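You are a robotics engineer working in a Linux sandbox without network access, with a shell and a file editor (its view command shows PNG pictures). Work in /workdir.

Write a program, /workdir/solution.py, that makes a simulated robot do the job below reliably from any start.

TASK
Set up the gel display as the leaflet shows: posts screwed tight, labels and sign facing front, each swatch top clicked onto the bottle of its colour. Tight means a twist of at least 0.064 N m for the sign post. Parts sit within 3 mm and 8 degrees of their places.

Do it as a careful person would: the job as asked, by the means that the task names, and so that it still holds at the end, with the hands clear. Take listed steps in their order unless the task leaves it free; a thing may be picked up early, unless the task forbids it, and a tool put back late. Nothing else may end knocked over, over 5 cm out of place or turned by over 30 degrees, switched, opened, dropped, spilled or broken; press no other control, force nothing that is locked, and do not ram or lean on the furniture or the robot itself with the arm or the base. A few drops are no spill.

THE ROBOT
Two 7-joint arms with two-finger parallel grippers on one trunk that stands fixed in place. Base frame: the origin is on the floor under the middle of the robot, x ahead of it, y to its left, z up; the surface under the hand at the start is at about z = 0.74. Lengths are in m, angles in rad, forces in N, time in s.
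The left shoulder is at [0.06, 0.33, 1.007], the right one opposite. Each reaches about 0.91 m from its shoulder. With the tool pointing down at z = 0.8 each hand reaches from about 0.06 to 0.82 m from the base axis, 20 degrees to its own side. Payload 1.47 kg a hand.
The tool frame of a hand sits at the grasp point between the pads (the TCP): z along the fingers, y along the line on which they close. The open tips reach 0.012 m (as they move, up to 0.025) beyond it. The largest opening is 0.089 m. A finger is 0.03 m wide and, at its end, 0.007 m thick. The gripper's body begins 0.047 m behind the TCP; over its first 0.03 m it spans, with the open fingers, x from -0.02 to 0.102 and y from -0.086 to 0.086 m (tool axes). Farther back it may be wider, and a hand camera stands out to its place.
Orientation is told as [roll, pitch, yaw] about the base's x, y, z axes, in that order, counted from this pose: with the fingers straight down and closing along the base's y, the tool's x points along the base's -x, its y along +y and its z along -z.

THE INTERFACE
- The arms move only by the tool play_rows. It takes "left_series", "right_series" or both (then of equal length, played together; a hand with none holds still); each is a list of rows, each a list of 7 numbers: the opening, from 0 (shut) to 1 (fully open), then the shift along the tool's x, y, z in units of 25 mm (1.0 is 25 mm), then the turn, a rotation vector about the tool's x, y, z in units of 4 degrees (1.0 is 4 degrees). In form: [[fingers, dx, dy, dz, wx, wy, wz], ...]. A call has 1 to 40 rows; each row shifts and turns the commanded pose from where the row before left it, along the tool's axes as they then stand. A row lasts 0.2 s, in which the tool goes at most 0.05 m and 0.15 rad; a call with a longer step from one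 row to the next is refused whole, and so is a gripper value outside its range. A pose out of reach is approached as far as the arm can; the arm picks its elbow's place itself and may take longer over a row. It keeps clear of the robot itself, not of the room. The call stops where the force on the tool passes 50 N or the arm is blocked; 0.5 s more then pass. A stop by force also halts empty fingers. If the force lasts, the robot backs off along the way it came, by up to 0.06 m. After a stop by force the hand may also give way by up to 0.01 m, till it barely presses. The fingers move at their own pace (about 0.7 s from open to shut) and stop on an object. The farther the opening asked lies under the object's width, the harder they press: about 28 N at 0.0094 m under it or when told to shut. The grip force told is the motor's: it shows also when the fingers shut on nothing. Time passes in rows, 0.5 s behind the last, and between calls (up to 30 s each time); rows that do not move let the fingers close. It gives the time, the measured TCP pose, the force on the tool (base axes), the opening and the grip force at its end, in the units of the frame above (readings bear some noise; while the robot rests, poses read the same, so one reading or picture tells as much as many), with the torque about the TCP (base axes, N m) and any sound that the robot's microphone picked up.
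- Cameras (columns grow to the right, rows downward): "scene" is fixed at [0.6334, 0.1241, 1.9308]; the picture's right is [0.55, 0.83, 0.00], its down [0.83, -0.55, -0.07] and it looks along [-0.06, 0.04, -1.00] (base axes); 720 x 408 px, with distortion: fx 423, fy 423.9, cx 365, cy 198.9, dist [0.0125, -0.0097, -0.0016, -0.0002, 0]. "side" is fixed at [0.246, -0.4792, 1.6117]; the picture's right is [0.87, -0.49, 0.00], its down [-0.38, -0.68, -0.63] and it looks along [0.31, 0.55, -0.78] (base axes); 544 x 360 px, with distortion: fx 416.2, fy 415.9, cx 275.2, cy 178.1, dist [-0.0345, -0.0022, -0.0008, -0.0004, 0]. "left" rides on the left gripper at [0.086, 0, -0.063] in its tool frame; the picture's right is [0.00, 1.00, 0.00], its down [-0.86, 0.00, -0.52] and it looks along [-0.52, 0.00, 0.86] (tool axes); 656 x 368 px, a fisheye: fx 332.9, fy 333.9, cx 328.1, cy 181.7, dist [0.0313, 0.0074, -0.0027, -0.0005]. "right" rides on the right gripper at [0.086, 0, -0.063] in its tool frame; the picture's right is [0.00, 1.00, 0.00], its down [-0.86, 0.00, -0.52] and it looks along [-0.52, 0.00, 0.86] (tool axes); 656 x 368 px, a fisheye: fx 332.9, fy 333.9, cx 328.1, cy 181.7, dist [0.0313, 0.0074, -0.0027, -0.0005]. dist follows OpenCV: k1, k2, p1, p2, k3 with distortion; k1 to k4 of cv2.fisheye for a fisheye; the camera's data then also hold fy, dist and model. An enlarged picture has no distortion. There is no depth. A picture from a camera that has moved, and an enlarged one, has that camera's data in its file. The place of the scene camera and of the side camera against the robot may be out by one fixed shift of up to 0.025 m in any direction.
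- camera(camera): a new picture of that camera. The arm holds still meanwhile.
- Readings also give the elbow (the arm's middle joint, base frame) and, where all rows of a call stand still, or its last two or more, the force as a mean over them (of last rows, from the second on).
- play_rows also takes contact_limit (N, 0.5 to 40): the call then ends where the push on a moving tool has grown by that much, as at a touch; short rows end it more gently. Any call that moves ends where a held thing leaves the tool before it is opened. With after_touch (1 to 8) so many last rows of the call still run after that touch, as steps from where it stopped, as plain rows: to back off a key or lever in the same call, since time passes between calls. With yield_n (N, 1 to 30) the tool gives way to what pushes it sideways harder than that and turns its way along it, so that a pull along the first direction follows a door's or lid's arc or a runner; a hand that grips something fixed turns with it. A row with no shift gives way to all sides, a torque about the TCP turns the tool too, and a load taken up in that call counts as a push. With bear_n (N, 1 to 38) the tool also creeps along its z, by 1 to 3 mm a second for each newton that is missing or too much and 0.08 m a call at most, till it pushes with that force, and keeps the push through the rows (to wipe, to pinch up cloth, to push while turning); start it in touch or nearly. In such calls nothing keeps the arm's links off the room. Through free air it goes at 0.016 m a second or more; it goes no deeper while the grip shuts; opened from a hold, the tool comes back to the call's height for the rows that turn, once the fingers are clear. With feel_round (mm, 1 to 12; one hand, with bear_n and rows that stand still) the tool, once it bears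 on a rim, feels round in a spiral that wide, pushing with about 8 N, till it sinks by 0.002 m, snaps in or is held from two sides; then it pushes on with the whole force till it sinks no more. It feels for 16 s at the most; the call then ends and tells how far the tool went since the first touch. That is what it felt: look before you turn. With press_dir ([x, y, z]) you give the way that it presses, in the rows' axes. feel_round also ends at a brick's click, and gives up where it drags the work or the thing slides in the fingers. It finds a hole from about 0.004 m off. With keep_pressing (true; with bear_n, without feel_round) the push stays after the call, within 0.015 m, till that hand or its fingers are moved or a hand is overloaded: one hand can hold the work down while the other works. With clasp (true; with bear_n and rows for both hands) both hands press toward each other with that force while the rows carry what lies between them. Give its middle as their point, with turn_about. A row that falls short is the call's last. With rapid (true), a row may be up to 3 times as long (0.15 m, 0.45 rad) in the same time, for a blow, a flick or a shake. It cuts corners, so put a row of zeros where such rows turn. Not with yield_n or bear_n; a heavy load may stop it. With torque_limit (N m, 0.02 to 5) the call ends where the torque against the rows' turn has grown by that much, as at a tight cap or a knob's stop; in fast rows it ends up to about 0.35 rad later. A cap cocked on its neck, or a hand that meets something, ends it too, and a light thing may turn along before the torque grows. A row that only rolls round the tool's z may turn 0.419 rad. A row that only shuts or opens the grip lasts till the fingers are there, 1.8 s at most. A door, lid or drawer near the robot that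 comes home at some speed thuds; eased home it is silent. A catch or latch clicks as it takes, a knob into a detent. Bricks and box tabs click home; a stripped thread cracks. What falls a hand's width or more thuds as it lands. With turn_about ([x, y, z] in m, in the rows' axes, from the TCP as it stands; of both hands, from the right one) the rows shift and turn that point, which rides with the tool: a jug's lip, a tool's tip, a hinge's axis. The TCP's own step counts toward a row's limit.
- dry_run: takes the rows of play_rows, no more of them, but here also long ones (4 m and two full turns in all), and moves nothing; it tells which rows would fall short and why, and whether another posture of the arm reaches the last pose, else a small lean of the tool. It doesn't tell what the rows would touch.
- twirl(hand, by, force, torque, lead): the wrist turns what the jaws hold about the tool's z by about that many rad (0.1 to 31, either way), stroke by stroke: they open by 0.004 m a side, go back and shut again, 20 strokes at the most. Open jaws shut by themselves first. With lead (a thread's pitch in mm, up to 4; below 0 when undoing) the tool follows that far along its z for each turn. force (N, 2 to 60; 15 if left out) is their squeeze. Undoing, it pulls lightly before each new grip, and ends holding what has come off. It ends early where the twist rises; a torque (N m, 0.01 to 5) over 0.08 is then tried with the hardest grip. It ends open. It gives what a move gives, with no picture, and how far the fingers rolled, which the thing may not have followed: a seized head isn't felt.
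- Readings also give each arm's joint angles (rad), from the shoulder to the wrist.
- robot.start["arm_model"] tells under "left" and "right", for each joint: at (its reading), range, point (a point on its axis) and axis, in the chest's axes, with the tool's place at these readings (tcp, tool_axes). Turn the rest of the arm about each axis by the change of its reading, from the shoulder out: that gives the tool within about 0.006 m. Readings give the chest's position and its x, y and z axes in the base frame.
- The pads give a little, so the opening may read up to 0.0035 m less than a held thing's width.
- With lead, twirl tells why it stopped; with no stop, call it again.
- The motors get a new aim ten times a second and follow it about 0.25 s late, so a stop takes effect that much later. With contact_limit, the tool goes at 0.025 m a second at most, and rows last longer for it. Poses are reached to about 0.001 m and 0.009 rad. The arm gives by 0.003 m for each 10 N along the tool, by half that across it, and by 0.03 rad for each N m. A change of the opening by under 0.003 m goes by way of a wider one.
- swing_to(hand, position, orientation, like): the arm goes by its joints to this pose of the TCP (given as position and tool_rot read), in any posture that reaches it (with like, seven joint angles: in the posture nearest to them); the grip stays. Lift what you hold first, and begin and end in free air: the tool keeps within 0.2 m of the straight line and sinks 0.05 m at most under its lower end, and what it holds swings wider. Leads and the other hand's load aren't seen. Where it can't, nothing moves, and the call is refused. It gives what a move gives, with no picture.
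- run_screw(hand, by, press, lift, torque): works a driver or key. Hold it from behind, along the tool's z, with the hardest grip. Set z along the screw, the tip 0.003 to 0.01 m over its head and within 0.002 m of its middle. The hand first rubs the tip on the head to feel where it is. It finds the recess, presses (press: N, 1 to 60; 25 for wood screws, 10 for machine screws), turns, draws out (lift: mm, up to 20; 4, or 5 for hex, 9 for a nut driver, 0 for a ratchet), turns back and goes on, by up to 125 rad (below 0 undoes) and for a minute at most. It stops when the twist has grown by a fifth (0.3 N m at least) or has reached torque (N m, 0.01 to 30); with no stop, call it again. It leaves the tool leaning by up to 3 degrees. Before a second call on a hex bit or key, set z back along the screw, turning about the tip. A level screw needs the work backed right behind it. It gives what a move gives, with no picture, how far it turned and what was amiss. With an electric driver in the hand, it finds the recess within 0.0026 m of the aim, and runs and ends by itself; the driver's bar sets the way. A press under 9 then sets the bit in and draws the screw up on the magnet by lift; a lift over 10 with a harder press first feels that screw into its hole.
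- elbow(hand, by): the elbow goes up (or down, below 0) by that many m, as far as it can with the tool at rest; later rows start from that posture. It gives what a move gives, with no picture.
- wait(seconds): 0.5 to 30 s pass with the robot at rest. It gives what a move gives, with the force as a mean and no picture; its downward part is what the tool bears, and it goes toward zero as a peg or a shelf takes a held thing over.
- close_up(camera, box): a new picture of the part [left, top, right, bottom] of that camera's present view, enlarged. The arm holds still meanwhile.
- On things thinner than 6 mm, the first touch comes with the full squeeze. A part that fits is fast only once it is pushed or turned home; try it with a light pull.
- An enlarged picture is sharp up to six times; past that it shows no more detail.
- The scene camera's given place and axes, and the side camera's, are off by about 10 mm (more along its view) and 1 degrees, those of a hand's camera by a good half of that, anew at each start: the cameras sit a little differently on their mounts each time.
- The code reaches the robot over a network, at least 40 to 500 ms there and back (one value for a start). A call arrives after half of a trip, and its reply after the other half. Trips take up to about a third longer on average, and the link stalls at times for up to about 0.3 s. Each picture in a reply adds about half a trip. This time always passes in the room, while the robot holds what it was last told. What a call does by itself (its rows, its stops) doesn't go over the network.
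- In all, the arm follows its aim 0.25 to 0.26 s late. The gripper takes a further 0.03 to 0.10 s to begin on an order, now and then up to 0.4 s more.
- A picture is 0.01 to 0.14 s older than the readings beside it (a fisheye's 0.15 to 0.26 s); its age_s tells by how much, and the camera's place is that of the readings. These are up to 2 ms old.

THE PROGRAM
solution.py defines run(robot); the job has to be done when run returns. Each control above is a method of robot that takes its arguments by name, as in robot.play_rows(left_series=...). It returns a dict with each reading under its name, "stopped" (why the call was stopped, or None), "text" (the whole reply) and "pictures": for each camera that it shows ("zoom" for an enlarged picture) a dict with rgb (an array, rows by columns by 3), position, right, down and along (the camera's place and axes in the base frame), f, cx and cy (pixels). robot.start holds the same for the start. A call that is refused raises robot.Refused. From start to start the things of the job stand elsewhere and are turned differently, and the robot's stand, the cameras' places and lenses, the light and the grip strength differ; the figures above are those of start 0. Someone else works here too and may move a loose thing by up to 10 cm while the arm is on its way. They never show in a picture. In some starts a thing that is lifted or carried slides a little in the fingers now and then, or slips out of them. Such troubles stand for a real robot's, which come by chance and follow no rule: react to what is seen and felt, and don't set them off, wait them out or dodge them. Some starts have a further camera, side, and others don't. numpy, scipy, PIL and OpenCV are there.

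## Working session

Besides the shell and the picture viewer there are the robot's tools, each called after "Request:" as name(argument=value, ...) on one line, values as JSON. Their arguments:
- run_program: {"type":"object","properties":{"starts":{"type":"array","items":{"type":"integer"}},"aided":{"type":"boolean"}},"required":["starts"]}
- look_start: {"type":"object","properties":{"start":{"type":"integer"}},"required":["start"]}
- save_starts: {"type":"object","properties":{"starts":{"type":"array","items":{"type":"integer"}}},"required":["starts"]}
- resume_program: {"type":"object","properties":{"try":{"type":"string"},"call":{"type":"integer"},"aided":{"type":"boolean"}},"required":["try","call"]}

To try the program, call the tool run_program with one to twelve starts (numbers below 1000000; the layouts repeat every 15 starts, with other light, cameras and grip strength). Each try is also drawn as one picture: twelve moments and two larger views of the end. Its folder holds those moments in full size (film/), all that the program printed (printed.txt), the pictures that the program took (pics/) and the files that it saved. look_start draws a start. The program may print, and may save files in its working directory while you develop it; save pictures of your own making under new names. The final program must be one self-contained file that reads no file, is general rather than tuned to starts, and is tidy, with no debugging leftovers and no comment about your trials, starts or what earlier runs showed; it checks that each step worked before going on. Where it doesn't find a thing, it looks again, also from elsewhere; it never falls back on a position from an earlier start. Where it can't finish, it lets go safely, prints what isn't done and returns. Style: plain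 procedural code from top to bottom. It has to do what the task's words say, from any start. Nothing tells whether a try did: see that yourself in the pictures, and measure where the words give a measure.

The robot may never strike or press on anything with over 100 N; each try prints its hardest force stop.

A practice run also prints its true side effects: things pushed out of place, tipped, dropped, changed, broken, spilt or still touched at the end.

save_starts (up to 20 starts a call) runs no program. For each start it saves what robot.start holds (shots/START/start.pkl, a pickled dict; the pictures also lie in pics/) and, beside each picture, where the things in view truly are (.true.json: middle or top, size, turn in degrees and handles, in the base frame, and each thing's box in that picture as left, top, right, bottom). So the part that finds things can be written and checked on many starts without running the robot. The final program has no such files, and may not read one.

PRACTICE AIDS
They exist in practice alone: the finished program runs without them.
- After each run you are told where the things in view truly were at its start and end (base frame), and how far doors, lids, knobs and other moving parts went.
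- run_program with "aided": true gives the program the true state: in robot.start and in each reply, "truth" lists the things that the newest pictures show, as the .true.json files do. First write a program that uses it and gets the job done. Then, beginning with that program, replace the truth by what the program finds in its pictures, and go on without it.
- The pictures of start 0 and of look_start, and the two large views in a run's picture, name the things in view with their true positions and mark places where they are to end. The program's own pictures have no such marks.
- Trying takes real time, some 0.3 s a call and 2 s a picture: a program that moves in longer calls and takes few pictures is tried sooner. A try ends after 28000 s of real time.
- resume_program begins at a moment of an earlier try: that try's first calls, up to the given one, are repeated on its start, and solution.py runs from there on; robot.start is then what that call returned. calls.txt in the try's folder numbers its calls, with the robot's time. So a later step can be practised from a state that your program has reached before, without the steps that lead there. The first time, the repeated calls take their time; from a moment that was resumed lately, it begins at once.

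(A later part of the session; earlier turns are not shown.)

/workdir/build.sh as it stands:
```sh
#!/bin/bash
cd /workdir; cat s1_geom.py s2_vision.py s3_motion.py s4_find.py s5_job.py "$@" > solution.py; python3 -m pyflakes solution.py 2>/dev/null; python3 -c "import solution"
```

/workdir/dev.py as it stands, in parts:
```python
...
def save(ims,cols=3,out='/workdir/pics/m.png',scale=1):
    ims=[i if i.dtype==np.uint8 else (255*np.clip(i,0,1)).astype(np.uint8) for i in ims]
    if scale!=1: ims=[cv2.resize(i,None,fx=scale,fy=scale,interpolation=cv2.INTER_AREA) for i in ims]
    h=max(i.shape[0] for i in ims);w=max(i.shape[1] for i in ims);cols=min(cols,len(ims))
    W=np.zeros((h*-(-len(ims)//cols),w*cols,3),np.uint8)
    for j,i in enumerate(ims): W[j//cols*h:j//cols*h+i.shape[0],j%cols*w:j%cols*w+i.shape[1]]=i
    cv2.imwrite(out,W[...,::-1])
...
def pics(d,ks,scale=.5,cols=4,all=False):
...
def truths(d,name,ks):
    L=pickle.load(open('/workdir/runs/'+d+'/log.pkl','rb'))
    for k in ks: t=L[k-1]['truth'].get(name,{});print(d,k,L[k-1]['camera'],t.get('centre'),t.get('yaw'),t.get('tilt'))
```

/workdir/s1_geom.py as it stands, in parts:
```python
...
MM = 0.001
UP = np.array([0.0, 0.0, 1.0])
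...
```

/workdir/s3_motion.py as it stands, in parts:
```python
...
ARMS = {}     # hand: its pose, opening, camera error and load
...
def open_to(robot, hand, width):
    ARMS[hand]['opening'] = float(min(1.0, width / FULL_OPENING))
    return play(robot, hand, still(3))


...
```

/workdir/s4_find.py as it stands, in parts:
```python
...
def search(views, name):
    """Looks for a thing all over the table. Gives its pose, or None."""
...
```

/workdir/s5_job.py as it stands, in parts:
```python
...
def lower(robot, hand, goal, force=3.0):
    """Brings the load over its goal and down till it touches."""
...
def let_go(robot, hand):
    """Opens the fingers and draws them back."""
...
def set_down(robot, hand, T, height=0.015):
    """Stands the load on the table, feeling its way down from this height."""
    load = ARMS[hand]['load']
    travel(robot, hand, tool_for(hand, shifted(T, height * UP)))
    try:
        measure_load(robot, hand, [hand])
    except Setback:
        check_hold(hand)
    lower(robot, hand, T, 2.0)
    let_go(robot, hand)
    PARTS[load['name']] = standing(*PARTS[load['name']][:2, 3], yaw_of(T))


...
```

```bash
cd /workdir; sed -n 300,560p s5_job.py; cat dbg.py; cat dv.sh; cat dev.py
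```

```text
        cost = cost + (0.15 * in_way[name] if small else 10 * touches)
    best = cost.argmin()
    poses = [standing(m.real, m.imag, np.angle(w)) for m, w in zip(middles[:, best], ways[:, best])]
    return (peg[best].real, peg[best].imag, 0), poses, sorted(name for name in in_way if in_way[name][best])


def pull(robot, peg, poses):
    """Pinches a peg and draws the plinth along."""
    points = [apply(T, peg) for T in poses]
    hand = nearer_hand(robot, points[0])
    arm, around, options = ARMS[hand], obstacles(hand, 'plinth'), []
    for spin, tilt in itertools.product(np.arange(24) * np.pi / 12, (0, 0.2, -0.2)):
        way = grip(0.0095, 0.02, 0.0255, spin, tilt)
        way['pose'] = shifted(way['pose'], peg)
        tools = [shifted(poses[0] @ way['pose'], point - points[0]) for point in points[::4]]
        if all(reachable(hand, T) and reachable(hand, T @ pose((0, 0, -0.05))) for T in tools):
            clear = min(gap(hand_solids(T, way['opening']), around) for T in tools)
            creep = abs(unit(points[-1] - points[0]) @ tools[0][:3, 0])
            options.append((abs(tilt) + 0.1 * abs(roll_of(hand, tools[3])) + 0.3 * creep - 30 * clear, clear, way))
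    if not options or min(options, key=lambda option: option[0])[1] < 5 * MM:
        raise Setback('no grip was found for the plinth')
    way = min(options, key=lambda option: option[0])[2]
    close_on(robot, hand, 'plinth', way)
    try:
        if abs(arm['width'] - way['width']) > 5 * MM:
            raise Setback('the peg was missed')
        tools = [shifted(arm['pose'], point - points[0]) for point in points]
        move(robot, hand, [row for A, B in zip(tools, tools[1:]) for row in rows_between(A, B, 0.008)])
        PARTS['plinth'] = poses[-1]
    finally:
        open_to(robot, hand, way['opening'])
        line(robot, hand, arm['pose'] @ pose((0, 0, -0.05)))


def bring_plinth(robot):
    """Step 1: stands the plinth where both hands reach all of it."""
    for pulls in range(4):
        P = PARTS['plinth']
        if strain(flat_points(P[:3, 3]), np.exp(1j * yaw_of(P))) < 0:
            if pulls:
                sight_plinth(robot, nearer_hand(robot, PARTS[POSTS[0]][:3, 3] if POSTS[0] in PARTS else P[:3, 3]))
            return
        peg, poses, in_way = plan_pull()
        for name in in_way:
            move_aside(robot, name, [body for T in poses[::2] for body in placed(SHAPES['plinth']['solids'][:1], T)])
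        pull(robot, peg, poses)
        survey(robot)
    raise Setback('the plinth is not within reach')


# ---------------------------------------------------------------- the job

DEPTH = {'post': 0.010, 'riser': 0.012, 'bottle': 0.008, 'top': 0.010, 'sign': 0.009}


def base_of(name):
    """The part that carries this one."""
    colour = colour_of(name)
    return f'{colour} bottle' if kind_of(name) == 'top' else 'riser' if colour in BACK_ROW else 'plinth'


def goal_of(name):
    """A part's place on the display, as the leaflet shows it."""
    kind, colour, P = kind_of(name), colour_of(name), PARTS['plinth']
    if kind == 'top':
        x, y, z = apply(PARTS[base_of(name)], (0, 0, 0.062))
        return standing(x, y, yaw_of(P), z)
    if colour in BACK_ROW:
        x, y, z = apply(PARTS['riser'], (SLOTS_X[BACK_ROW.index(colour)] * MM, 0, 0.034))
        return standing(x, y, yaw_of(P), z)
    if kind == 'bottle':
        return P @ pose(np.array([SLOTS_X[FRONT_ROW.index(colour)], FRONT_Y, 14]) * MM)
    if kind == 'post':
        return P @ pose(np.array([*STUDS[POSTS.index(name)], 22 if name in FITTED else 25]) * MM)
    return P @ pose(np.array((0, BACK_Y, 22) if kind == 'riser' else (0, STUDS[0][1], 172)) * MM)


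def goals_of(name):
    """A part's place, in each of the turns that look alike."""
    count = {'post': 8, 'riser': 2}.get(kind_of(name), 1)
    return [goal_of(name) @ pose(turn=(0, 0, 2 * np.pi * k / count)) for k in range(count)]


def off_goal(name, T):
    """How far a pose is from a part's place: sideways, in height and in angle."""
    off = (T - goal_of(name))[:3, 3]
    return norm(off[:2]), off[2], lean_of(T) if kind_of(name) == 'post' else min(apart(T, goal)[1] for goal in goals_of(name))


def call_watcher(robot, hand):
    """Brings the other hand's camera to see the load from the side. Gives the hands that see it."""
    watcher, tool = other_hand(hand), ARMS[hand]['pose']
    side = tool[:2, 1] * np.sign(tool[:2, 1] @ (SHOULDER[watcher] - tool[:3, 3])[:2])
    box = box_of(ARMS[hand]['load']['name'], carried(hand))
    travel(robot, watcher, viewpoint(watcher, box, 0.28, 1.0, np.arctan2(side[1], side[0])))
    return [hand, watcher]


def seat(robot, hand, name, spin):
    """Takes the load to its place and works it home. Spin is the turn about its axis that it may keep."""
    kind, base, arm = kind_of(name), base_of(name), ARMS[hand]
    eyes = [hand]
    for tries in range(3):
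        travel(robot, hand, tool_for(hand, shifted(goal_of(name) @ spin, (DEPTH[kind] + 0.012) * UP)))
        if len(eyes) == 1 and (tries or kind in ('post', 'sign')):
            eyes = call_watcher(robot, hand)
        views = measure_load(robot, hand, eyes, 0.035)
        screens = surroundings(base) + placed(SHAPES[kind]['solids'], carried(hand))
        T, share = refine(kind_of(base), views, PARTS[base], (1.5 * MM, 1.5 * MM, 0, 0, 0, 0.005), 3 * MM, screens)
        if share < SURE[kind_of(base)]:
            raise Setback(f'the {base} has moved')
        relocate(base, T)
        replies = [lower(robot, hand, goal_of(name) @ spin)]
        if off_goal(name, carried(hand))[1] > 2.5 * MM:
            replies.append(press(robot, hand, 8, feel_round=3))
        replies.append(press(robot, hand, 10))
        clicked = any(reply.get('heard') for reply in replies)
        if kind == 'top' and not clicked:
            clicked = press(robot, hand, 18).get('heard')
        press(robot, hand, 1)
        if kind == 'top' and clicked:
            return
        held, share, _ = fit_load(robot, hand, eyes[-1:])
        aside, high, _ = off_goal(name, arm['pose'] @ held if share > SURE[kind] else carried(hand))
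        if aside < 4.5 * MM and high < 4 * MM:
            return
        if not raise_load(robot, hand, DEPTH[kind] + 0.012 - high):
            press(robot, hand, 10)
            press(robot, hand, 1)
            return
    raise Setback(f'the {name} would not go home')


def confirm(robot, hand, name):
    """Checks by sight that a part which was just let go stands in its place."""
    kind = kind_of(name)
    spread = (1.5 * MM, 1.5 * MM, 0, 0, 0, {'post': 0, 'bottle': 0.05, 'top': 0.05}.get(kind, 0.01))
    view = look(robot, hand, near(box_of(name), ARMS[hand]['pose'][:3, 3], 0.13))
    for again in (True, False):
        T, share = refine(kind, [view], goal_of(name), spread, 4 * MM, surroundings(name))
        aside, _, turned = off_goal(name, T)
        if share > SURE[kind] and aside < 4 * MM and turned < 0.14:
            PARTS[name] = T
            return
        if again:
            view = look_at(robot, hand, name, 0.22, 0.7, bearing=yaw_of(PARTS['plinth']) - np.pi / 2)
    raise Setback(f'the {name} does not stand in its place')


def tighten(robot, name):
    """Screws a post that stands on its stud tight."""
    upright = [way for way in grips('post') if way['tilt'] == 0]
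    for hand in sorted(HANDS, key=lambda hand: apart(ARMS[hand]['pose'], PARTS[name])[0]):
        rest(robot, other_hand(hand))
        ways = usable(hand, name, upright, PARTS[name])
        if ways:
            break
    else:
        raise Setback(f'no grip was found to tighten the {name}')
    way = ways[0][1]
    close_on(robot, hand, name, way)
    tight = any('rose to the torque' in note(robot.twirl(hand=hand, by=25, force=20, torque=0.1, lead=1.0))['text']
                for _ in range(3))
    open_to(robot, hand, way['opening'])
    line(robot, hand, shifted(ARMS[hand]['pose'], 0.06 * UP), 0.008)
    if not tight:
        raise Setback(f'the {name} did not get tight')
    TIGHT.append(name)
    PARTS[name] = goal_of(name)
    sight_plinth(robot, hand)


def install(robot, name):
    """Fetches a part and fits it."""
    for _ in range(4):
        if name not in PARTS:
            raise Setback(f'the {name} was not seen')
        hand = nearer_hand(robot, PARTS[name][:3, 3])
        inspect(robot, hand, name)
        way, place, final = plan(hand, name, goals_of(name))
        pick_up(robot, hand, name, way)
        if final:
            seat(robot, hand, name, inv(goal_of(name)) @ place)
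            let_go(robot, hand)
            rest(robot, other_hand(hand))
            confirm(robot, hand, name)
            FITTED.append(name)
            return
        set_down(robot, hand, place)
    raise Setback(f'the {name} could not be brought to its place')


def audit(robot):
    """Looks over the whole display from the front."""
    front = yaw_of(PARTS['plinth']) - np.pi / 2
    hand = nearer_hand(robot, apply(PARTS['plinth'], (0, -0.3, 0)))
    box = np.vstack([box_of(name) for name in ('plinth', *FITTED)])
    views = []
    for turn in (-0.5, 0.5):
        travel(robot, hand, viewpoint(hand, box, 0.36, 0.85, front + turn, but=PARTS))
        views.append(look(robot, hand, box))
    for name in FITTED:
        refine(kind_of(name), views, PARTS[name], (1.5 * MM, 1.5 * MM, 1.5 * MM, 0, 0, 0.05), 3 * MM, surroundings(name))


def free_hand(robot, hand):
    """Stands what a hand still holds on the table."""
    arm = ARMS[hand]
    note(robot.wait(seconds=0.5))
    if arm['width'] < 5 * MM:
        arm['load'] = None
    if not arm['load']:
        return
    rest(robot, other_hand(hand))
    name = arm['load']['name']
    if not raise_load(robot, hand, 0.015):
        press(robot, hand, 2)
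        return let_go(robot, hand)
    for T in itertools.islice(free_places(hand, name), 300):
        if usable(hand, name, [arm['load']['way']], T):
            return set_down(robot, hand, T, 0.08)
    raise Setback(f'no place was found to put down the {name}')


def work(robot):
    """Does the steps that are still open, in the leaflet's order."""
    if 'riser' not in FITTED:
        bring_plinth(robot)
    for name in STEPS:
        if name not in FITTED:
            install(robot, name)
        if name in POSTS and name not in TIGHT:
            tighten(robot, name)
    audit(robot)


def run(robot):
    for hand in HANDS:
        ARMS[hand] = {'opening': 1.0, 'drift': np.eye(4), 'error': np.eye(4), 'grey': np.ones(3), 'load': None}
    note(robot.start)
    for hand in HANDS:
        swing(robot, hand, rest_pose(hand))
    setbacks = []
    while setbacks.count(len(FITTED + TIGHT)) < 4:
        try:
            for hand in HANDS:
                free_hand(robot, hand)
            (survey if SCENE['tied'] else get_bearings)(robot)
            work(robot)
            break
        except (Setback, robot.Refused) as setback:
            print('Setback:', str(setback)[:90])
            setbacks.append(len(FITTED + TIGHT))
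    for step, hand in itertools.product((free_hand, rest), HANDS):
        try:
            step(robot, hand)
        except (Setback, robot.Refused) as setback:
            print('Setback:', str(setback)[:90])
    open_steps = [name for name in STEPS if name not in FITTED or name in POSTS and name not in TIGHT]
    print('Not done: ' + ', '.join(open_steps) if open_steps else 'The display is set up.')


# ======== development hooks (not part of the final program)
import pickle as _pk, time as _time, sys as _sys, traceback as _tb
np.set_printoptions(precision=4, suppress=True, linewidth=200)
LOG = []; TRUTH = {}; _F = open('debug.txt', 'w'); _N = [0, 0.0, 0]
def say(*a): print(f'{_N[0]:4d} {_N[1]:6.1f}', *a, file=_F, flush=True)
def _truth(reply):
    seen = {}
    for t in reply.get('truth') or []:
        k = seen[t['name']] = seen.get(t['name'], -1) + 1
        TRUTH[t['name'] + (str(k) if t['name'] == 'sign post' else '')] = t
def _chain(depth=2):
    fr = _sys._getframe(depth); chain = []
    while fr and fr.f_code.co_name != 'run' and len(chain) < 9:
        if not fr.f_code.co_name.startswith(('<', '_')): chain.append(fr.f_code.co_name)
        fr = fr.f_back
    return chain
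def _p(T): return f'({T[0,3]*1000:.1f} {T[1,3]*1000:.1f} {T[2,3]*1000:.1f} y{np.degrees(yaw_of(T)):.1f} l{np.degrees(lean_of(T)):.1f})'
CMD = {}
def _read(r, h):
    T = pose(r[h + '_position']); T[:3, :3] = Rotation.from_euler('xyz', r[h + '_tool_rot']).as_matrix() @ DOWN; return T
def _track(name, kw, r):
    if name in ('close_up', 'camera', 'wait'): return
    for h in HANDS:
        if name == 'play_rows' and h + '_series' in kw and h in CMD and not r['stopped'] and 'bear_n' not in kw:
            for row in kw[h + '_series']: CMD[h] = CMD[h] @ pose(np.array(row[1:4]) * .025, np.array(row[4:]) * np.radians(4))
            c = _chain()
            if 'close_on' in c and 'open_to' not in c: D = inv(CMD[h]) @ _read(r, h); CMD['e'] = CMD.get('e', [])[-1:] + [(D[:3, 3] * 1000).round(1)]
        elif h + '_series' in kw or kw.get('hand') == h: CMD[h] = _read(r, h)
class _Spy:
    def __init__(self, robot): self._r = robot; self.start = robot.start; self.Refused = robot.Refused; _truth(robot.start)
    def __getattr__(self, name):
        f = getattr(self._r, name)
        def call(**kw):
            _N[0] += 1
            r = f(**kw); _truth(r); _track(name, kw, r); _N[1] = r.get('t', _N[1])
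            if name == 'close_up':
                _N[2] += 1
                LOG.append(dict(n=_N[0], camera=kw['camera'], chain=_chain(), truth=dict(TRUTH), fits=[], fitted=list(FITTED),
                                arms={h: dict(a, load=a['load'] and dict(a['load'])) for h, a in ARMS.items()}, parts=dict(PARTS), scene=SCENE['error']))
            elif r.get('stopped') or r.get('heard') or name in ('twirl', 'elbow', 'swing_to') or any(k in kw for k in ('bear_n', 'contact_limit')):
                h = kw.get('hand') or ('left' if 'left_series' in kw else 'right')
                say(' ', name, '<'.join(_chain()[:3]), {k: v for k, v in kw.items() if 'series' not in k and k not in ('position', 'orientation', 'like', 'press_dir', 'hand')},
                    'z', r[h + '_position'][2], 'F', r[h + '_contact_force'], 'w', r[h + '_width'], *(f'{k}={str(v)[:90]}' for k, v in r.items() if v and (k in ('stopped', 'heard', 'fingers rolled') or 'since' in k)),
                    *([np.array(r[h + '_joint angles']).round(1)] if name in ('elbow', 'swing_to') else []))
            return r
        return call
def _wrap(name, before=None, after=None):
    f = globals()[name]
    def g(*a, **k):
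        if before: before(*a, **k)
        r = f(*a, **k)
        if after: after(r, *a, **k)
        return r
    g.__code__ = g.__code__.replace(co_name='_w'); globals()[name] = g
def _true(name):
    k = kind_of(name); P = PARTS.get(name)
    c = [t for n, t in TRUTH.items() if k in n.rstrip('01').split()[-1:] and (k not in ('bottle', 'top') or n.split()[0] == name.split()[0])]
    if not c or P is None: return ''
    t = min(c, key=lambda t: norm(np.array(t['centre'][:2]) - P[:2, 3]))
    return f"true ({t['centre'][0]*1000:.0f} {t['centre'][1]*1000:.0f} {t['foot_top_z'][0]*1000:.0f} y{t['yaw']:.0f} l{t['tilt']:.0f})"
def _refined(r, kind, views, T, *a):
    c = _chain(3)
    if c[0] in ('search', 'nail_side'): return
    LOG[-1]['fits'].append((kind, r[0])); say('  refine', c[0], kind, f'pic{_N[2]} share {r[1]:.2f} d', ((r[0] - T)[:3, 3] * 1000).round(1), f'{np.degrees(apart(r[0], T)[1]):.1f}')
_wrap('refine', after=_refined)
_wrap('align', after=lambda r, *a: _chain(3)[0] not in ('refine', 'fit_load') and say('  align', _chain(3)[0], f'pic{_N[2]} share {r[1]:.2f} p', (r[0] * 1000).round(1)))
_wrap('inspect', after=lambda r, robot, hand, name: say(' inspected', name, _p(PARTS[name]), _true(name)))
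_wrap('calibrate', after=lambda r, robot, hand: say('calibrated', hand, _p(PARTS['plinth']), _true('plinth')))
_wrap('close_on', before=lambda robot, hand, name, way: say(' close_on', hand, name, f"cost {np.degrees(way['cost']):.0f} roll {roll_of(hand, PARTS[name] @ way['pose']):.2f}"),
      after=lambda r, robot, hand, name, way: say('  width', ARMS[hand]['width'], 'err', ((ARMS[hand]['pose'] - PARTS[name] @ way['pose'])[:3, 3] * 1000).round(1), 'lag', *CMD.get('e', [])))
def _loaded(r, robot, hand, eyes, *a):
    ld = ARMS[hand]['load']; C = ARMS[hand]['pose'] @ r[0]; n = ld['name']
    for l in LOG[-len(eyes):]: l['fits'].append((kind_of(n), C))
    try: o = off_goal(n, C); o = f'off {o[0]*1000:.1f} {o[1]*1000:.1f} {np.degrees(o[2]):.1f}' if o[0] < .05 else ''
    except KeyError: o = ''
    t = [t for m, t in TRUTH.items() if kind_of(n) in m and (kind_of(n) not in ('bottle', 'top') or m.split()[0] == n.split()[0])]
    mid = apply(C, box_of(n, np.eye(4)).mean(0))
    if t: t = min(t, key=lambda t: norm(t['centre'] - mid)); o += f" true-fit {((t['centre'] - mid) @ ARMS[hand]['pose'][:3, :3] * 1000).round(1)}"
    say(f'  load pic{_N[2]} share {r[1]:.2f} d', ((r[0] - ld['pose'])[:3, 3] * 1000).round(1), f"{np.degrees(apart(r[0], ld['pose'])[1]):.1f}", o)
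_wrap('fit_load', after=_loaded)
_wrap('install', before=lambda robot, name: say('INSTALL', name), after=lambda r, robot, name: say(' done', name, _p(PARTS[name]), _true(name)))
_wrap('move_aside', before=lambda robot, name, *a: say('ASIDE', name))
_wrap('set_down', before=lambda robot, hand, T, *a: say(' set_down', _p(T)))
_wrap('pull', before=lambda robot, peg, poses: say('PULL', _p(poses[0]), _p(poses[-1])))
_wrap('find_all', after=lambda r, view, names: say('found', 'missing', [n for n in names if n not in PARTS], 'plinth' in PARTS and _p(PARTS['plinth'])))
_Setback = Setback
class Setback(_Setback):
    def __init__(self, text):
        super().__init__(text)
        if _chain()[0] != 'plan': say('SETBACK', text, '<'.join(_chain()))
_run = run
def run(robot):
    t0 = _time.process_time()
    try: _run(_Spy(robot))
    except Exception as e:
        say(_tb.format_exc()); print('ERROR', repr(e))
    finally:
        _pk.dump(LOG, open('log.pkl', 'wb')); say('cpu', round(_time.process_time() - t0))
#!/bin/bash
# terse view of debug.txt: dv.sh RUN FROM TO
sed -n "/$2/,/${3:-NEVER}/p" /workdir/runs/$1/debug.txt | sed -E "s/play_rows play<//; s/stopped=stopped in row ([0-9]+) \((left|right) hand\): /stop\1 /; s/the force on the tool changed.*/touch/; s/it sank and bears again.*since the/sank/; s/\{'contact_limit': ([0-9.]+)\}/cl\1/; s/<install//; s/ +/ /g" | cut -c1-170
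import json,glob,pickle,time,sys,os
for _f in ('s1_geom.py','s2_vision.py'): exec(open('/workdir/'+_f).read())
np.set_printoptions(precision=3, suppress=True, linewidth=170)
def loadv(f,E=np.eye(4)):
    c=json.load(open(f.replace('.png','.json')))
    rgb=cv2.imread(f)[:,:,::-1].astype(np.float32)/255
    T=camera_pose(c)
    return dict(rgb=rgb,f=c['f'],centre=np.array([c['cx'],c['cy']]),pose=T@E,given=T,screens=[],file=f)
def overlay(view,items,scale=1,gamma=0.7,screens=()):
    im=(255*np.clip(view['rgb'],0,1)**gamma).astype(np.uint8)
    im=cv2.resize(im,None,fx=scale,fy=scale,interpolation=cv2.INTER_CUBIC)
    for kind,T in items:
        Tc=inv(view['pose'])@T
        pts,n,c=edges(SHAPES[kind] if isinstance(kind,str) else kind,view,Tc,list(screens)+view['screens'])
        for u,v in (pixels(view,apply(Tc,pts))+0.5)*scale-0.5:
            cv2.circle(im,(int(round(u*16)),int(round(v*16))),12,(0,255,0),-1,cv2.LINE_AA,4)
    return im
def save(ims,cols=3,out='/workdir/pics/m.png',scale=1):
    ims=[i if i.dtype==np.uint8 else (255*np.clip(i,0,1)).astype(np.uint8) for i in ims]
    if scale!=1: ims=[cv2.resize(i,None,fx=scale,fy=scale,interpolation=cv2.INTER_AREA) for i in ims]
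    h=max(i.shape[0] for i in ims);w=max(i.shape[1] for i in ims);cols=min(cols,len(ims))
    W=np.zeros((h*-(-len(ims)//cols),w*cols,3),np.uint8)
    for j,i in enumerate(ims): W[j//cols*h:j//cols*h+i.shape[0],j%cols*w:j%cols*w+i.shape[1]]=i
    cv2.imwrite(out,W[...,::-1])
for _f in ('s3_motion.py','s4_find.py','s5_job.py'): exec(open('/workdir/'+_f).read())
def loadrun(d):
    L=pickle.load(open(d+'/log.pkl','rb'));fs=sorted(glob.glob(d+'/pics/*zoom.png'),key=lambda f:int(os.path.basename(f).split('_')[0]))
    assert len(L)==len(fs),(len(L),len(fs))
    V=[]
    for l,f in zip(L,fs):
        v=loadv(f);v.update(l)
        if l['camera'] in HANDS:
            a=l['arms'][l['camera']];v['tool']=v['given']@inv(MOUNT);v['pose']=v['given']@a['error']
            v['screens']=hand_solids(v['tool'],a['width'])[2:];v['grey']=a.get('grey')
        V.append(v)
    return V
def tpose(t): return standing(t['centre'][0], t['centre'][1], np.radians(t['yaw']), t['foot_top_z'][0])
def devcal(V,hand,T0,screens=()):
    W=[v for v in V if v['camera']==hand and v['tag']=='display plinth']
    def place(p,v): return inv(v['given']@pose(p[:3],p[3:6]))@T0@standing(p[6],p[7],p[8],0)
    p,s=align(SHAPES['plinth'],W,place,[.006,.006,.012]+[.012]*3+[.02,.02,.1],0.02,screens)
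    E=pose(p[:3],p[3:6])
    for v in V:
        if v['camera']==hand: v['pose']=v['given']@E
    return p,s,T0@standing(p[6],p[7],p[8],0),W
def calibrated(r):
    V=loadrun(r);T0=tpose(V[0]['truth']['display plinth']);P={}
    for h in HANDS: P[h]=devcal(V,h,T0)[2]
    return V,P
def element_fit(el,items,spread,reach=0.002,others=()):
    """items: (view, pose); fits shift(3, mm) and growth of half size (3, mm) of one solid or mark"""
    pts=el.get('corners',el.get('outline'));mid=(pts.max(0)+pts.min(0))/2;half=np.maximum(np.ptp(pts,axis=0)/2,1e-3)
    shape={'solids':[el] if 'corners' in el else [],'marks':[] if 'corners' in el else [el]}
    W=[dict(v,T=T,screens=v['screens']+placed(list(others) if 'corners' in el else [],T)) for v,T in items]
    def place(p,v):
        A=np.diag(np.r_[1+p[3:]/half,1]);return inv(v['pose'])@v['T']@pose(mid+p[:3])@A@pose(-mid)
    p,s=align(shape,W,place,np.array(spread)*MM+1e-7,reach)
    return np.round((mid+p[:3])*1000,2),np.round((half+p[3:])*1000,2),round(s,2)
def shot(i,zoom=1.9):
    c=pickle.load(open(f'/workdir/shots/{i}/start.pkl','rb'))['pictures']['scene']
    H,W=c['rgb'].shape[:2];f=c['f']*zoom;ce=np.array([c['cx'],c['cy']])*zoom
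    u,v=np.meshgrid(np.arange(int(W*zoom)),np.arange(int(H*zoom)))
    uv=raw_pixels(c,np.c_[((u-ce[0])/f).ravel(),((v-ce[1])/f).ravel(),np.ones(u.size)]).reshape(*u.shape,2).astype('f4')
    rgb=cv2.remap(c['rgb'],uv,None,cv2.INTER_CUBIC).astype('f4')/255
    th=json.load(open(f'/workdir/shots/{i}/pics/000_scene.true.json'))['things']
    return dict(rgb=rgb,f=f,centre=ce,pose=camera_pose(c),given=camera_pose(c),screens=[],things=th,zoom=zoom)

def pics(d,ks,scale=.5,cols=4,all=False):
    L=pickle.load(open(d+'/log.pkl','rb'));fs=sorted(glob.glob(d+'/pics/*zoom.png'),key=lambda f:int(os.path.basename(f).split('_')[0]));ims=[]
    for k in ks:
        l=L[k-1];v=loadv(fs[k-1])
        if l['camera'] in HANDS:
            a=l['arms'][l['camera']];v['pose']=v['given']@a['error'];v['screens']=hand_solids(v['given']@inv(MOUNT),a['width'])[2:]
        else: v['pose']=l['scene']@v['given']
        im=overlay(v,[(kind_of(n),T) for n,T in l['parts'].items()] if all else l['fits']);cv2.putText(im,f"{k} {l['chain'][1:3]}",(5,25),0,.7,(255,255,0),2);ims.append(im)
    save(ims,cols,scale=scale)

def scene_of(d,k):
    """scene view whose last tile is picture k, with PARTS as they then were"""
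    L=pickle.load(open(d+'/log.pkl','rb'));fs=sorted(glob.glob(d+'/pics/*zoom.png'),key=lambda f:int(os.path.basename(f).split('_')[0]))
    tiles=[loadv(f) for f in fs[k-4:k]];view=chart(tiles,TABLE_MIDDLE,0.72,1.3*MM)[0]
    view.update(given=view['pose'],pose=L[k-1]['scene']@view['pose']);view['grey']=table_grey(view)
    PARTS.clear();PARTS.update(L[k-1]['parts']);FITTED[:]=L[k-1]['fitted'];ARMS.update(L[k-1]['arms']);view['truth']=L[k-1]['truth'];return view

def crop(d,k,box=None,size=400,all=False):
    d='/workdir/runs/'+d
    L=pickle.load(open(d+'/log.pkl','rb'));fs=sorted(glob.glob(d+'/pics/*zoom.png'),key=lambda f:int(os.path.basename(f).split('_')[0]))
    l=L[k-1];v=loadv(fs[k-1]);a=l['arms'][l['camera']];v['pose']=v['given']@a['error'];v['screens']=hand_solids(v['given']@inv(MOUNT),a['width'])[2:]
    im=overlay(v,[(kind_of(n),T) for n,T in l['parts'].items()] if all else l['fits'],scale=1)
    if box: im=im[box[1]:box[3],box[0]:box[2]]
    im=cv2.resize(im,(size,size),interpolation=cv2.INTER_AREA if not box else cv2.INTER_CUBIC);cv2.putText(im,f"{d.split('start')[-1]}: {k}",(5,20),0,.6,(255,255,0),2);return im
def truths(d,name,ks):
    L=pickle.load(open('/workdir/runs/'+d+'/log.pkl','rb'))
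    for k in ks: t=L[k-1]['truth'].get(name,{});print(d,k,L[k-1]['camera'],t.get('centre'),t.get('yaw'),t.get('tilt'))
```

```bash
cd /workdir; ./dv.sh 021_start1 'INSTALL blue top' | head -60; ls runs/021_start1; python3 -c "
from dev import *
pics('runs/021_start1',[126,127,128,129,130],scale=.5,cols=3)
truths('021_start1','gel blue top',range(124,131))
"
```

```text
 480 1541.5 INSTALL blue top
 483 1552.4 refine inspect top pic127 share 0.67 d [0.3 0.2 0. ] 0.0
 485 1555.3 refine inspect top pic128 share 0.65 d [-0. -0.1 0. ] 0.0
 485 1555.3 refine inspect top pic128 share 0.93 d [-0. -0. 0.] 0.0
 485 1555.3 inspected blue top (705.4 -86.9 740.0 y-109.4 l0.0) 
 485 1555.3 close_on right blue top cost 0 roll -0.09
 488 1566.5 refine close_on top pic129 share 0.96 d [-0. 0.5 0. ] 0.0
 489 1570.5 close_on<pick_up cl5 z 0.7682 F [-0.2, 0.0, 0.1] w 0.0397
 490 1572.3 width 0.0239 err [1.1 1.1 0.5] lag [-1.5 0.4 -0.5] [-0.1 -0. -0.9]
 495 1586.8 load pic130 share 0.42 d [-0.6 2. 7.8] 2.6 off 3.0 14.4 3.1
 495 1586.8 SETBACK the blue top has slid in the right hand measure_load<seat<work
 498 1593.1 raise_load<free_hand cl6 z 0.8822 F [0.1, -0.1, 0.3] w 0.0231
 498 1593.1 Traceback (most recent call last):
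 File "solution.py", line 1666, in run
 try: _run(_Spy(robot))
 ~~~~^^^^^^^^^^^^^
 File "solution.py", line 1557, in run
 free_hand(robot, hand)
 ~~~~~~~~~^^^^^^^^^^^^^
 File "solution.py", line 1531, in free_hand
 return set_down(robot, hand, T, 0.08)
 File "solution.py", line 1622, in _w
 if before: before(*a, **k)
 ~~~~~~^^^^^^^^^
TypeError: <lambda>() takes 3 positional arguments but 4 were given

 498 1593.1 cpu 61
calls.txt
debug.txt
film
film.png
log.pkl
pics
printed.txt
solution.py
021_start1 124 right None None None
021_start1 125 right None None None
021_start1 126 right None None None
021_start1 127 right None None None
021_start1 128 right None None None
021_start1 129 right None None None
021_start1 130 right None None None
```

View /workdir/pics/m.png

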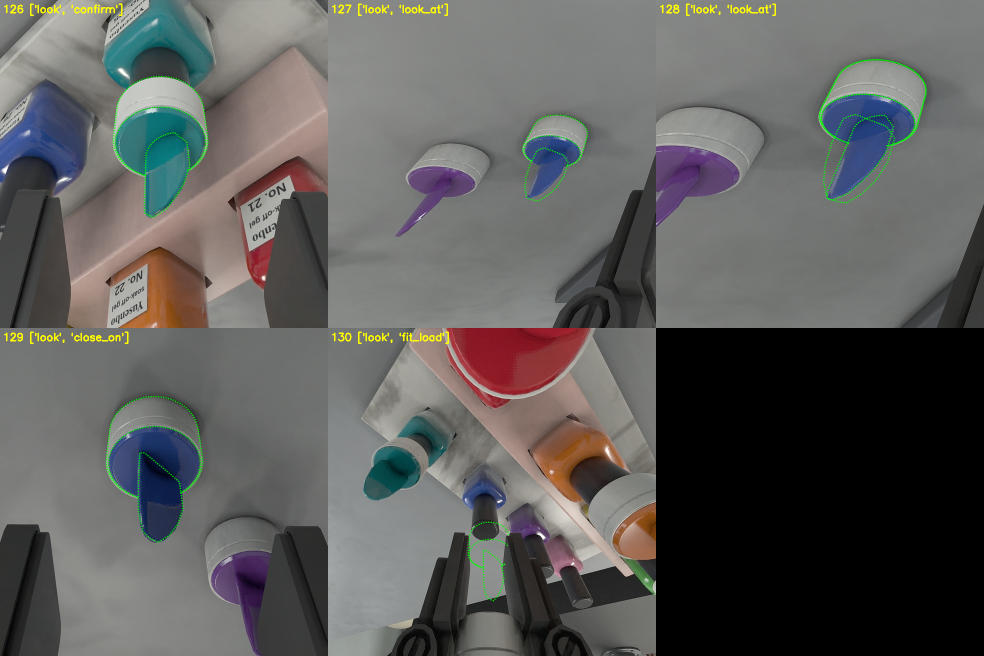

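```bash
cd /workdir; python3 -c "
from dev import *
fs=sorted(glob.glob('runs/021_start1/pics/*zoom.png'),key=lambda f:int(os.path.basename(f).split('_')[0]))
ims=[cv2.imread(fs[k-1])[...,::-1] for k in (125,130)]
ims=[(255*(i/255.)**.6).astype(np.uint8) for i in ims]
save(ims,2)
"; tail -12 runs/021_start1/calls.txt | cut -c1-250; cat runs/021_start1/printed.txt | tail
```

```text
487 1566.5 s play_rows
488 1567.0 s close_up
489 1570.5 s play_rows
490 1572.3 s play_rows
491 1574.8 s play_rows
492 1576.3 s play_rows
493 1585.3 s play_rows
494 1586.8 s play_rows
495 1587.2 s close_up
496 1589.2 s wait
497 1590.6 s wait
498 1593.1 s play_rows
Setback: the riser has moved
Setback: the blue top has slid in the right hand
ERROR TypeError('<lambda>() takes 3 positional arguments but 4 were given')
```

View /workdir/pics/m.png

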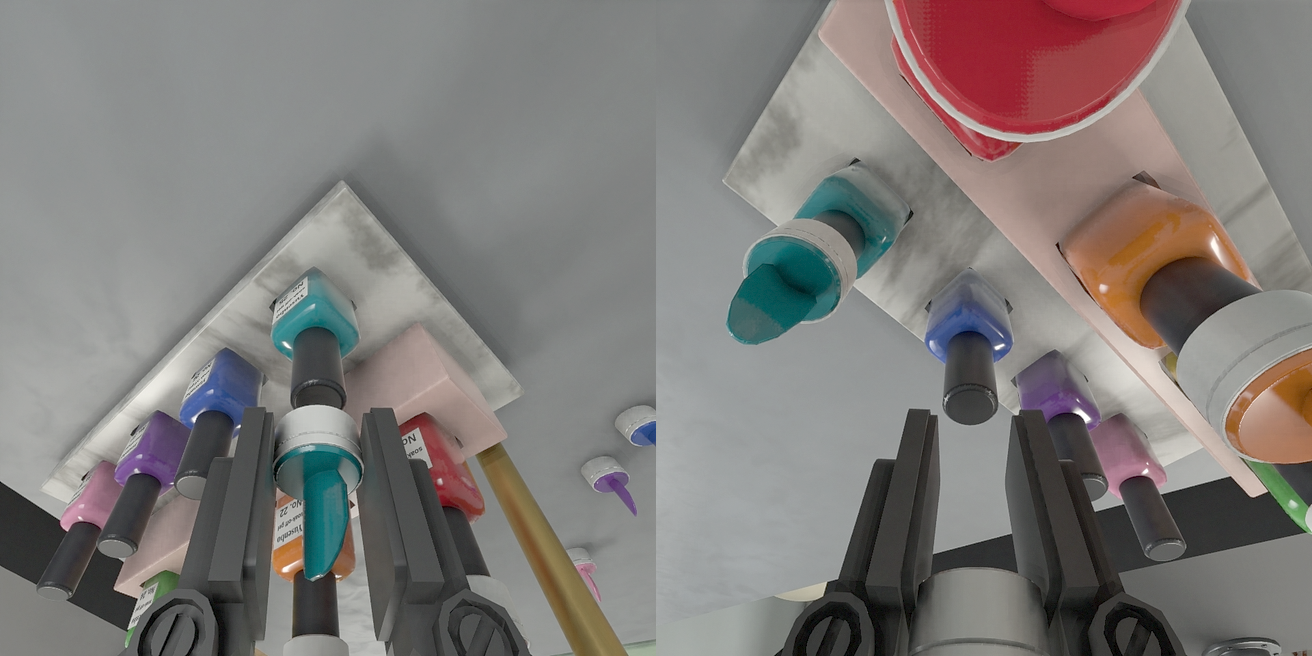

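View /workdir/runs/021_start1/film.png

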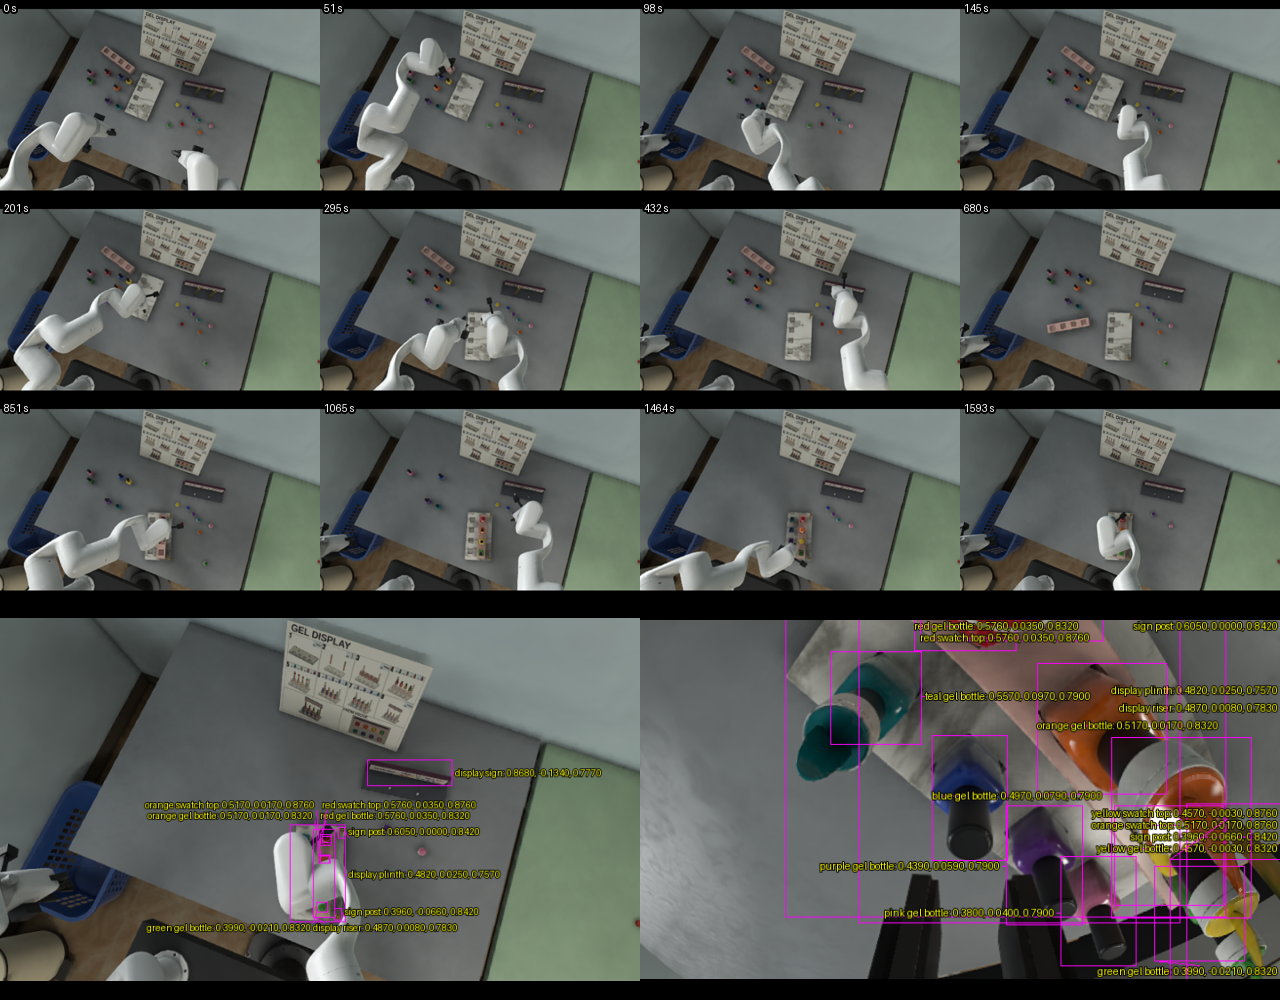

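```bash
cd /workdir; for f in runs/0{18,19,20,21}_*/debug.txt; do python3 - $f <<'E'
import re,sys
name=''
for l in open(sys.argv[1]):
    m=re.search(r'(INSTALL|ASIDE) (.*)',l)
    if m: name=m.group(2)
    m=re.search(r'load pic(\d+) share ([\d.]+) d \[(.*?)\] ([\d.]+)',l)
    if m:
        d=[float(x) for x in m.group(3).split()]
        if max(map(abs,d))>3 or float(m.group(4))>4 or float(m.group(2))<.7: print(sys.argv[1][5:16],name,l.strip()[:130])
E
done; sed -n 488,496p runs/021_start1/calls.txt
```

```text
021_start1/ blue top 495 1586.8   load pic130 share 0.42 d [-0.6  2.   7.8] 2.6 off 3.0 14.4 3.1
021_start11 second post 124  420.7   load pic38 share 0.95 d [-4.9  1.3  1.8] 2.1 off 1.6 -2.1 0.7 true-fit [ 1.3 -0.4 -2.4]
021_start4/ riser 153  585.2   load pic45 share 0.93 d [-0.8 -0.2  4.7] 0.9 off 1.1 20.6 1.1 true-fit [-0.1  0.3 -0. ]
021_start4/ red bottle 172  629.4   load pic50 share 0.98 d [-4.  -0.6 -0.6] 4.2 off 4.8 20.6 4.4 true-fit [0.4 0.5 0.5]
021_start4/ red bottle 178  654.5   load pic51 share 0.94 d [10.2  0.1 -1.1] 10.7 off 8.4 7.2 10.8 true-fit [-1.6  0.1  0.5]
021_start4/ red bottle 185  671.1   load pic53 share 0.94 d [ 9.1 -0.1  0. ] 11.3 off 8.1 19.6 11.2 true-fit [-0.5  0.3 -0.2]
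021_start4/ teal bottle 383 1176.1   load pic99 share 0.94 d [ 0.8 -0.4  3.1] 0.9 off 0.4 17.9 0.8 true-fit [-0.5  0.4 -0.1]
021_start4/ pink bottle 442 1320.3   load pic114 share 0.94 d [0.2 0.  3.9] 0.2 off 1.7 17.1 0.6 true-fit [-1.   0.4  0. ]
488 1567.0 s close_up
489 1570.5 s play_rows
490 1572.3 s play_rows
491 1574.8 s play_rows
492 1576.3 s play_rows
493 1585.3 s play_rows
494 1586.8 s play_rows
495 1587.2 s close_up
496 1589.2 s wait
  File "<stdin>", line 3, in <module>
FileNotFoundError: [Errno 2] No such file or directory: 'runs/020_*/debug.txt'
```

```bash
cd /workdir; python3 - <<'E'
s=open('s5_job.py').read()
s=s.replace("""    lower(robot, hand, T, 2.0)
    let_go(robot, hand)
""","""    lower(robot, hand, T, 2.0)
    open_to(robot, hand, ARMS[hand]['width'] + 4 * MM)
    let_go(robot, hand)
""")
open('s5_job.py','w').write(s)
E
./build.sh dbg.py
```

```text
(no output)
```

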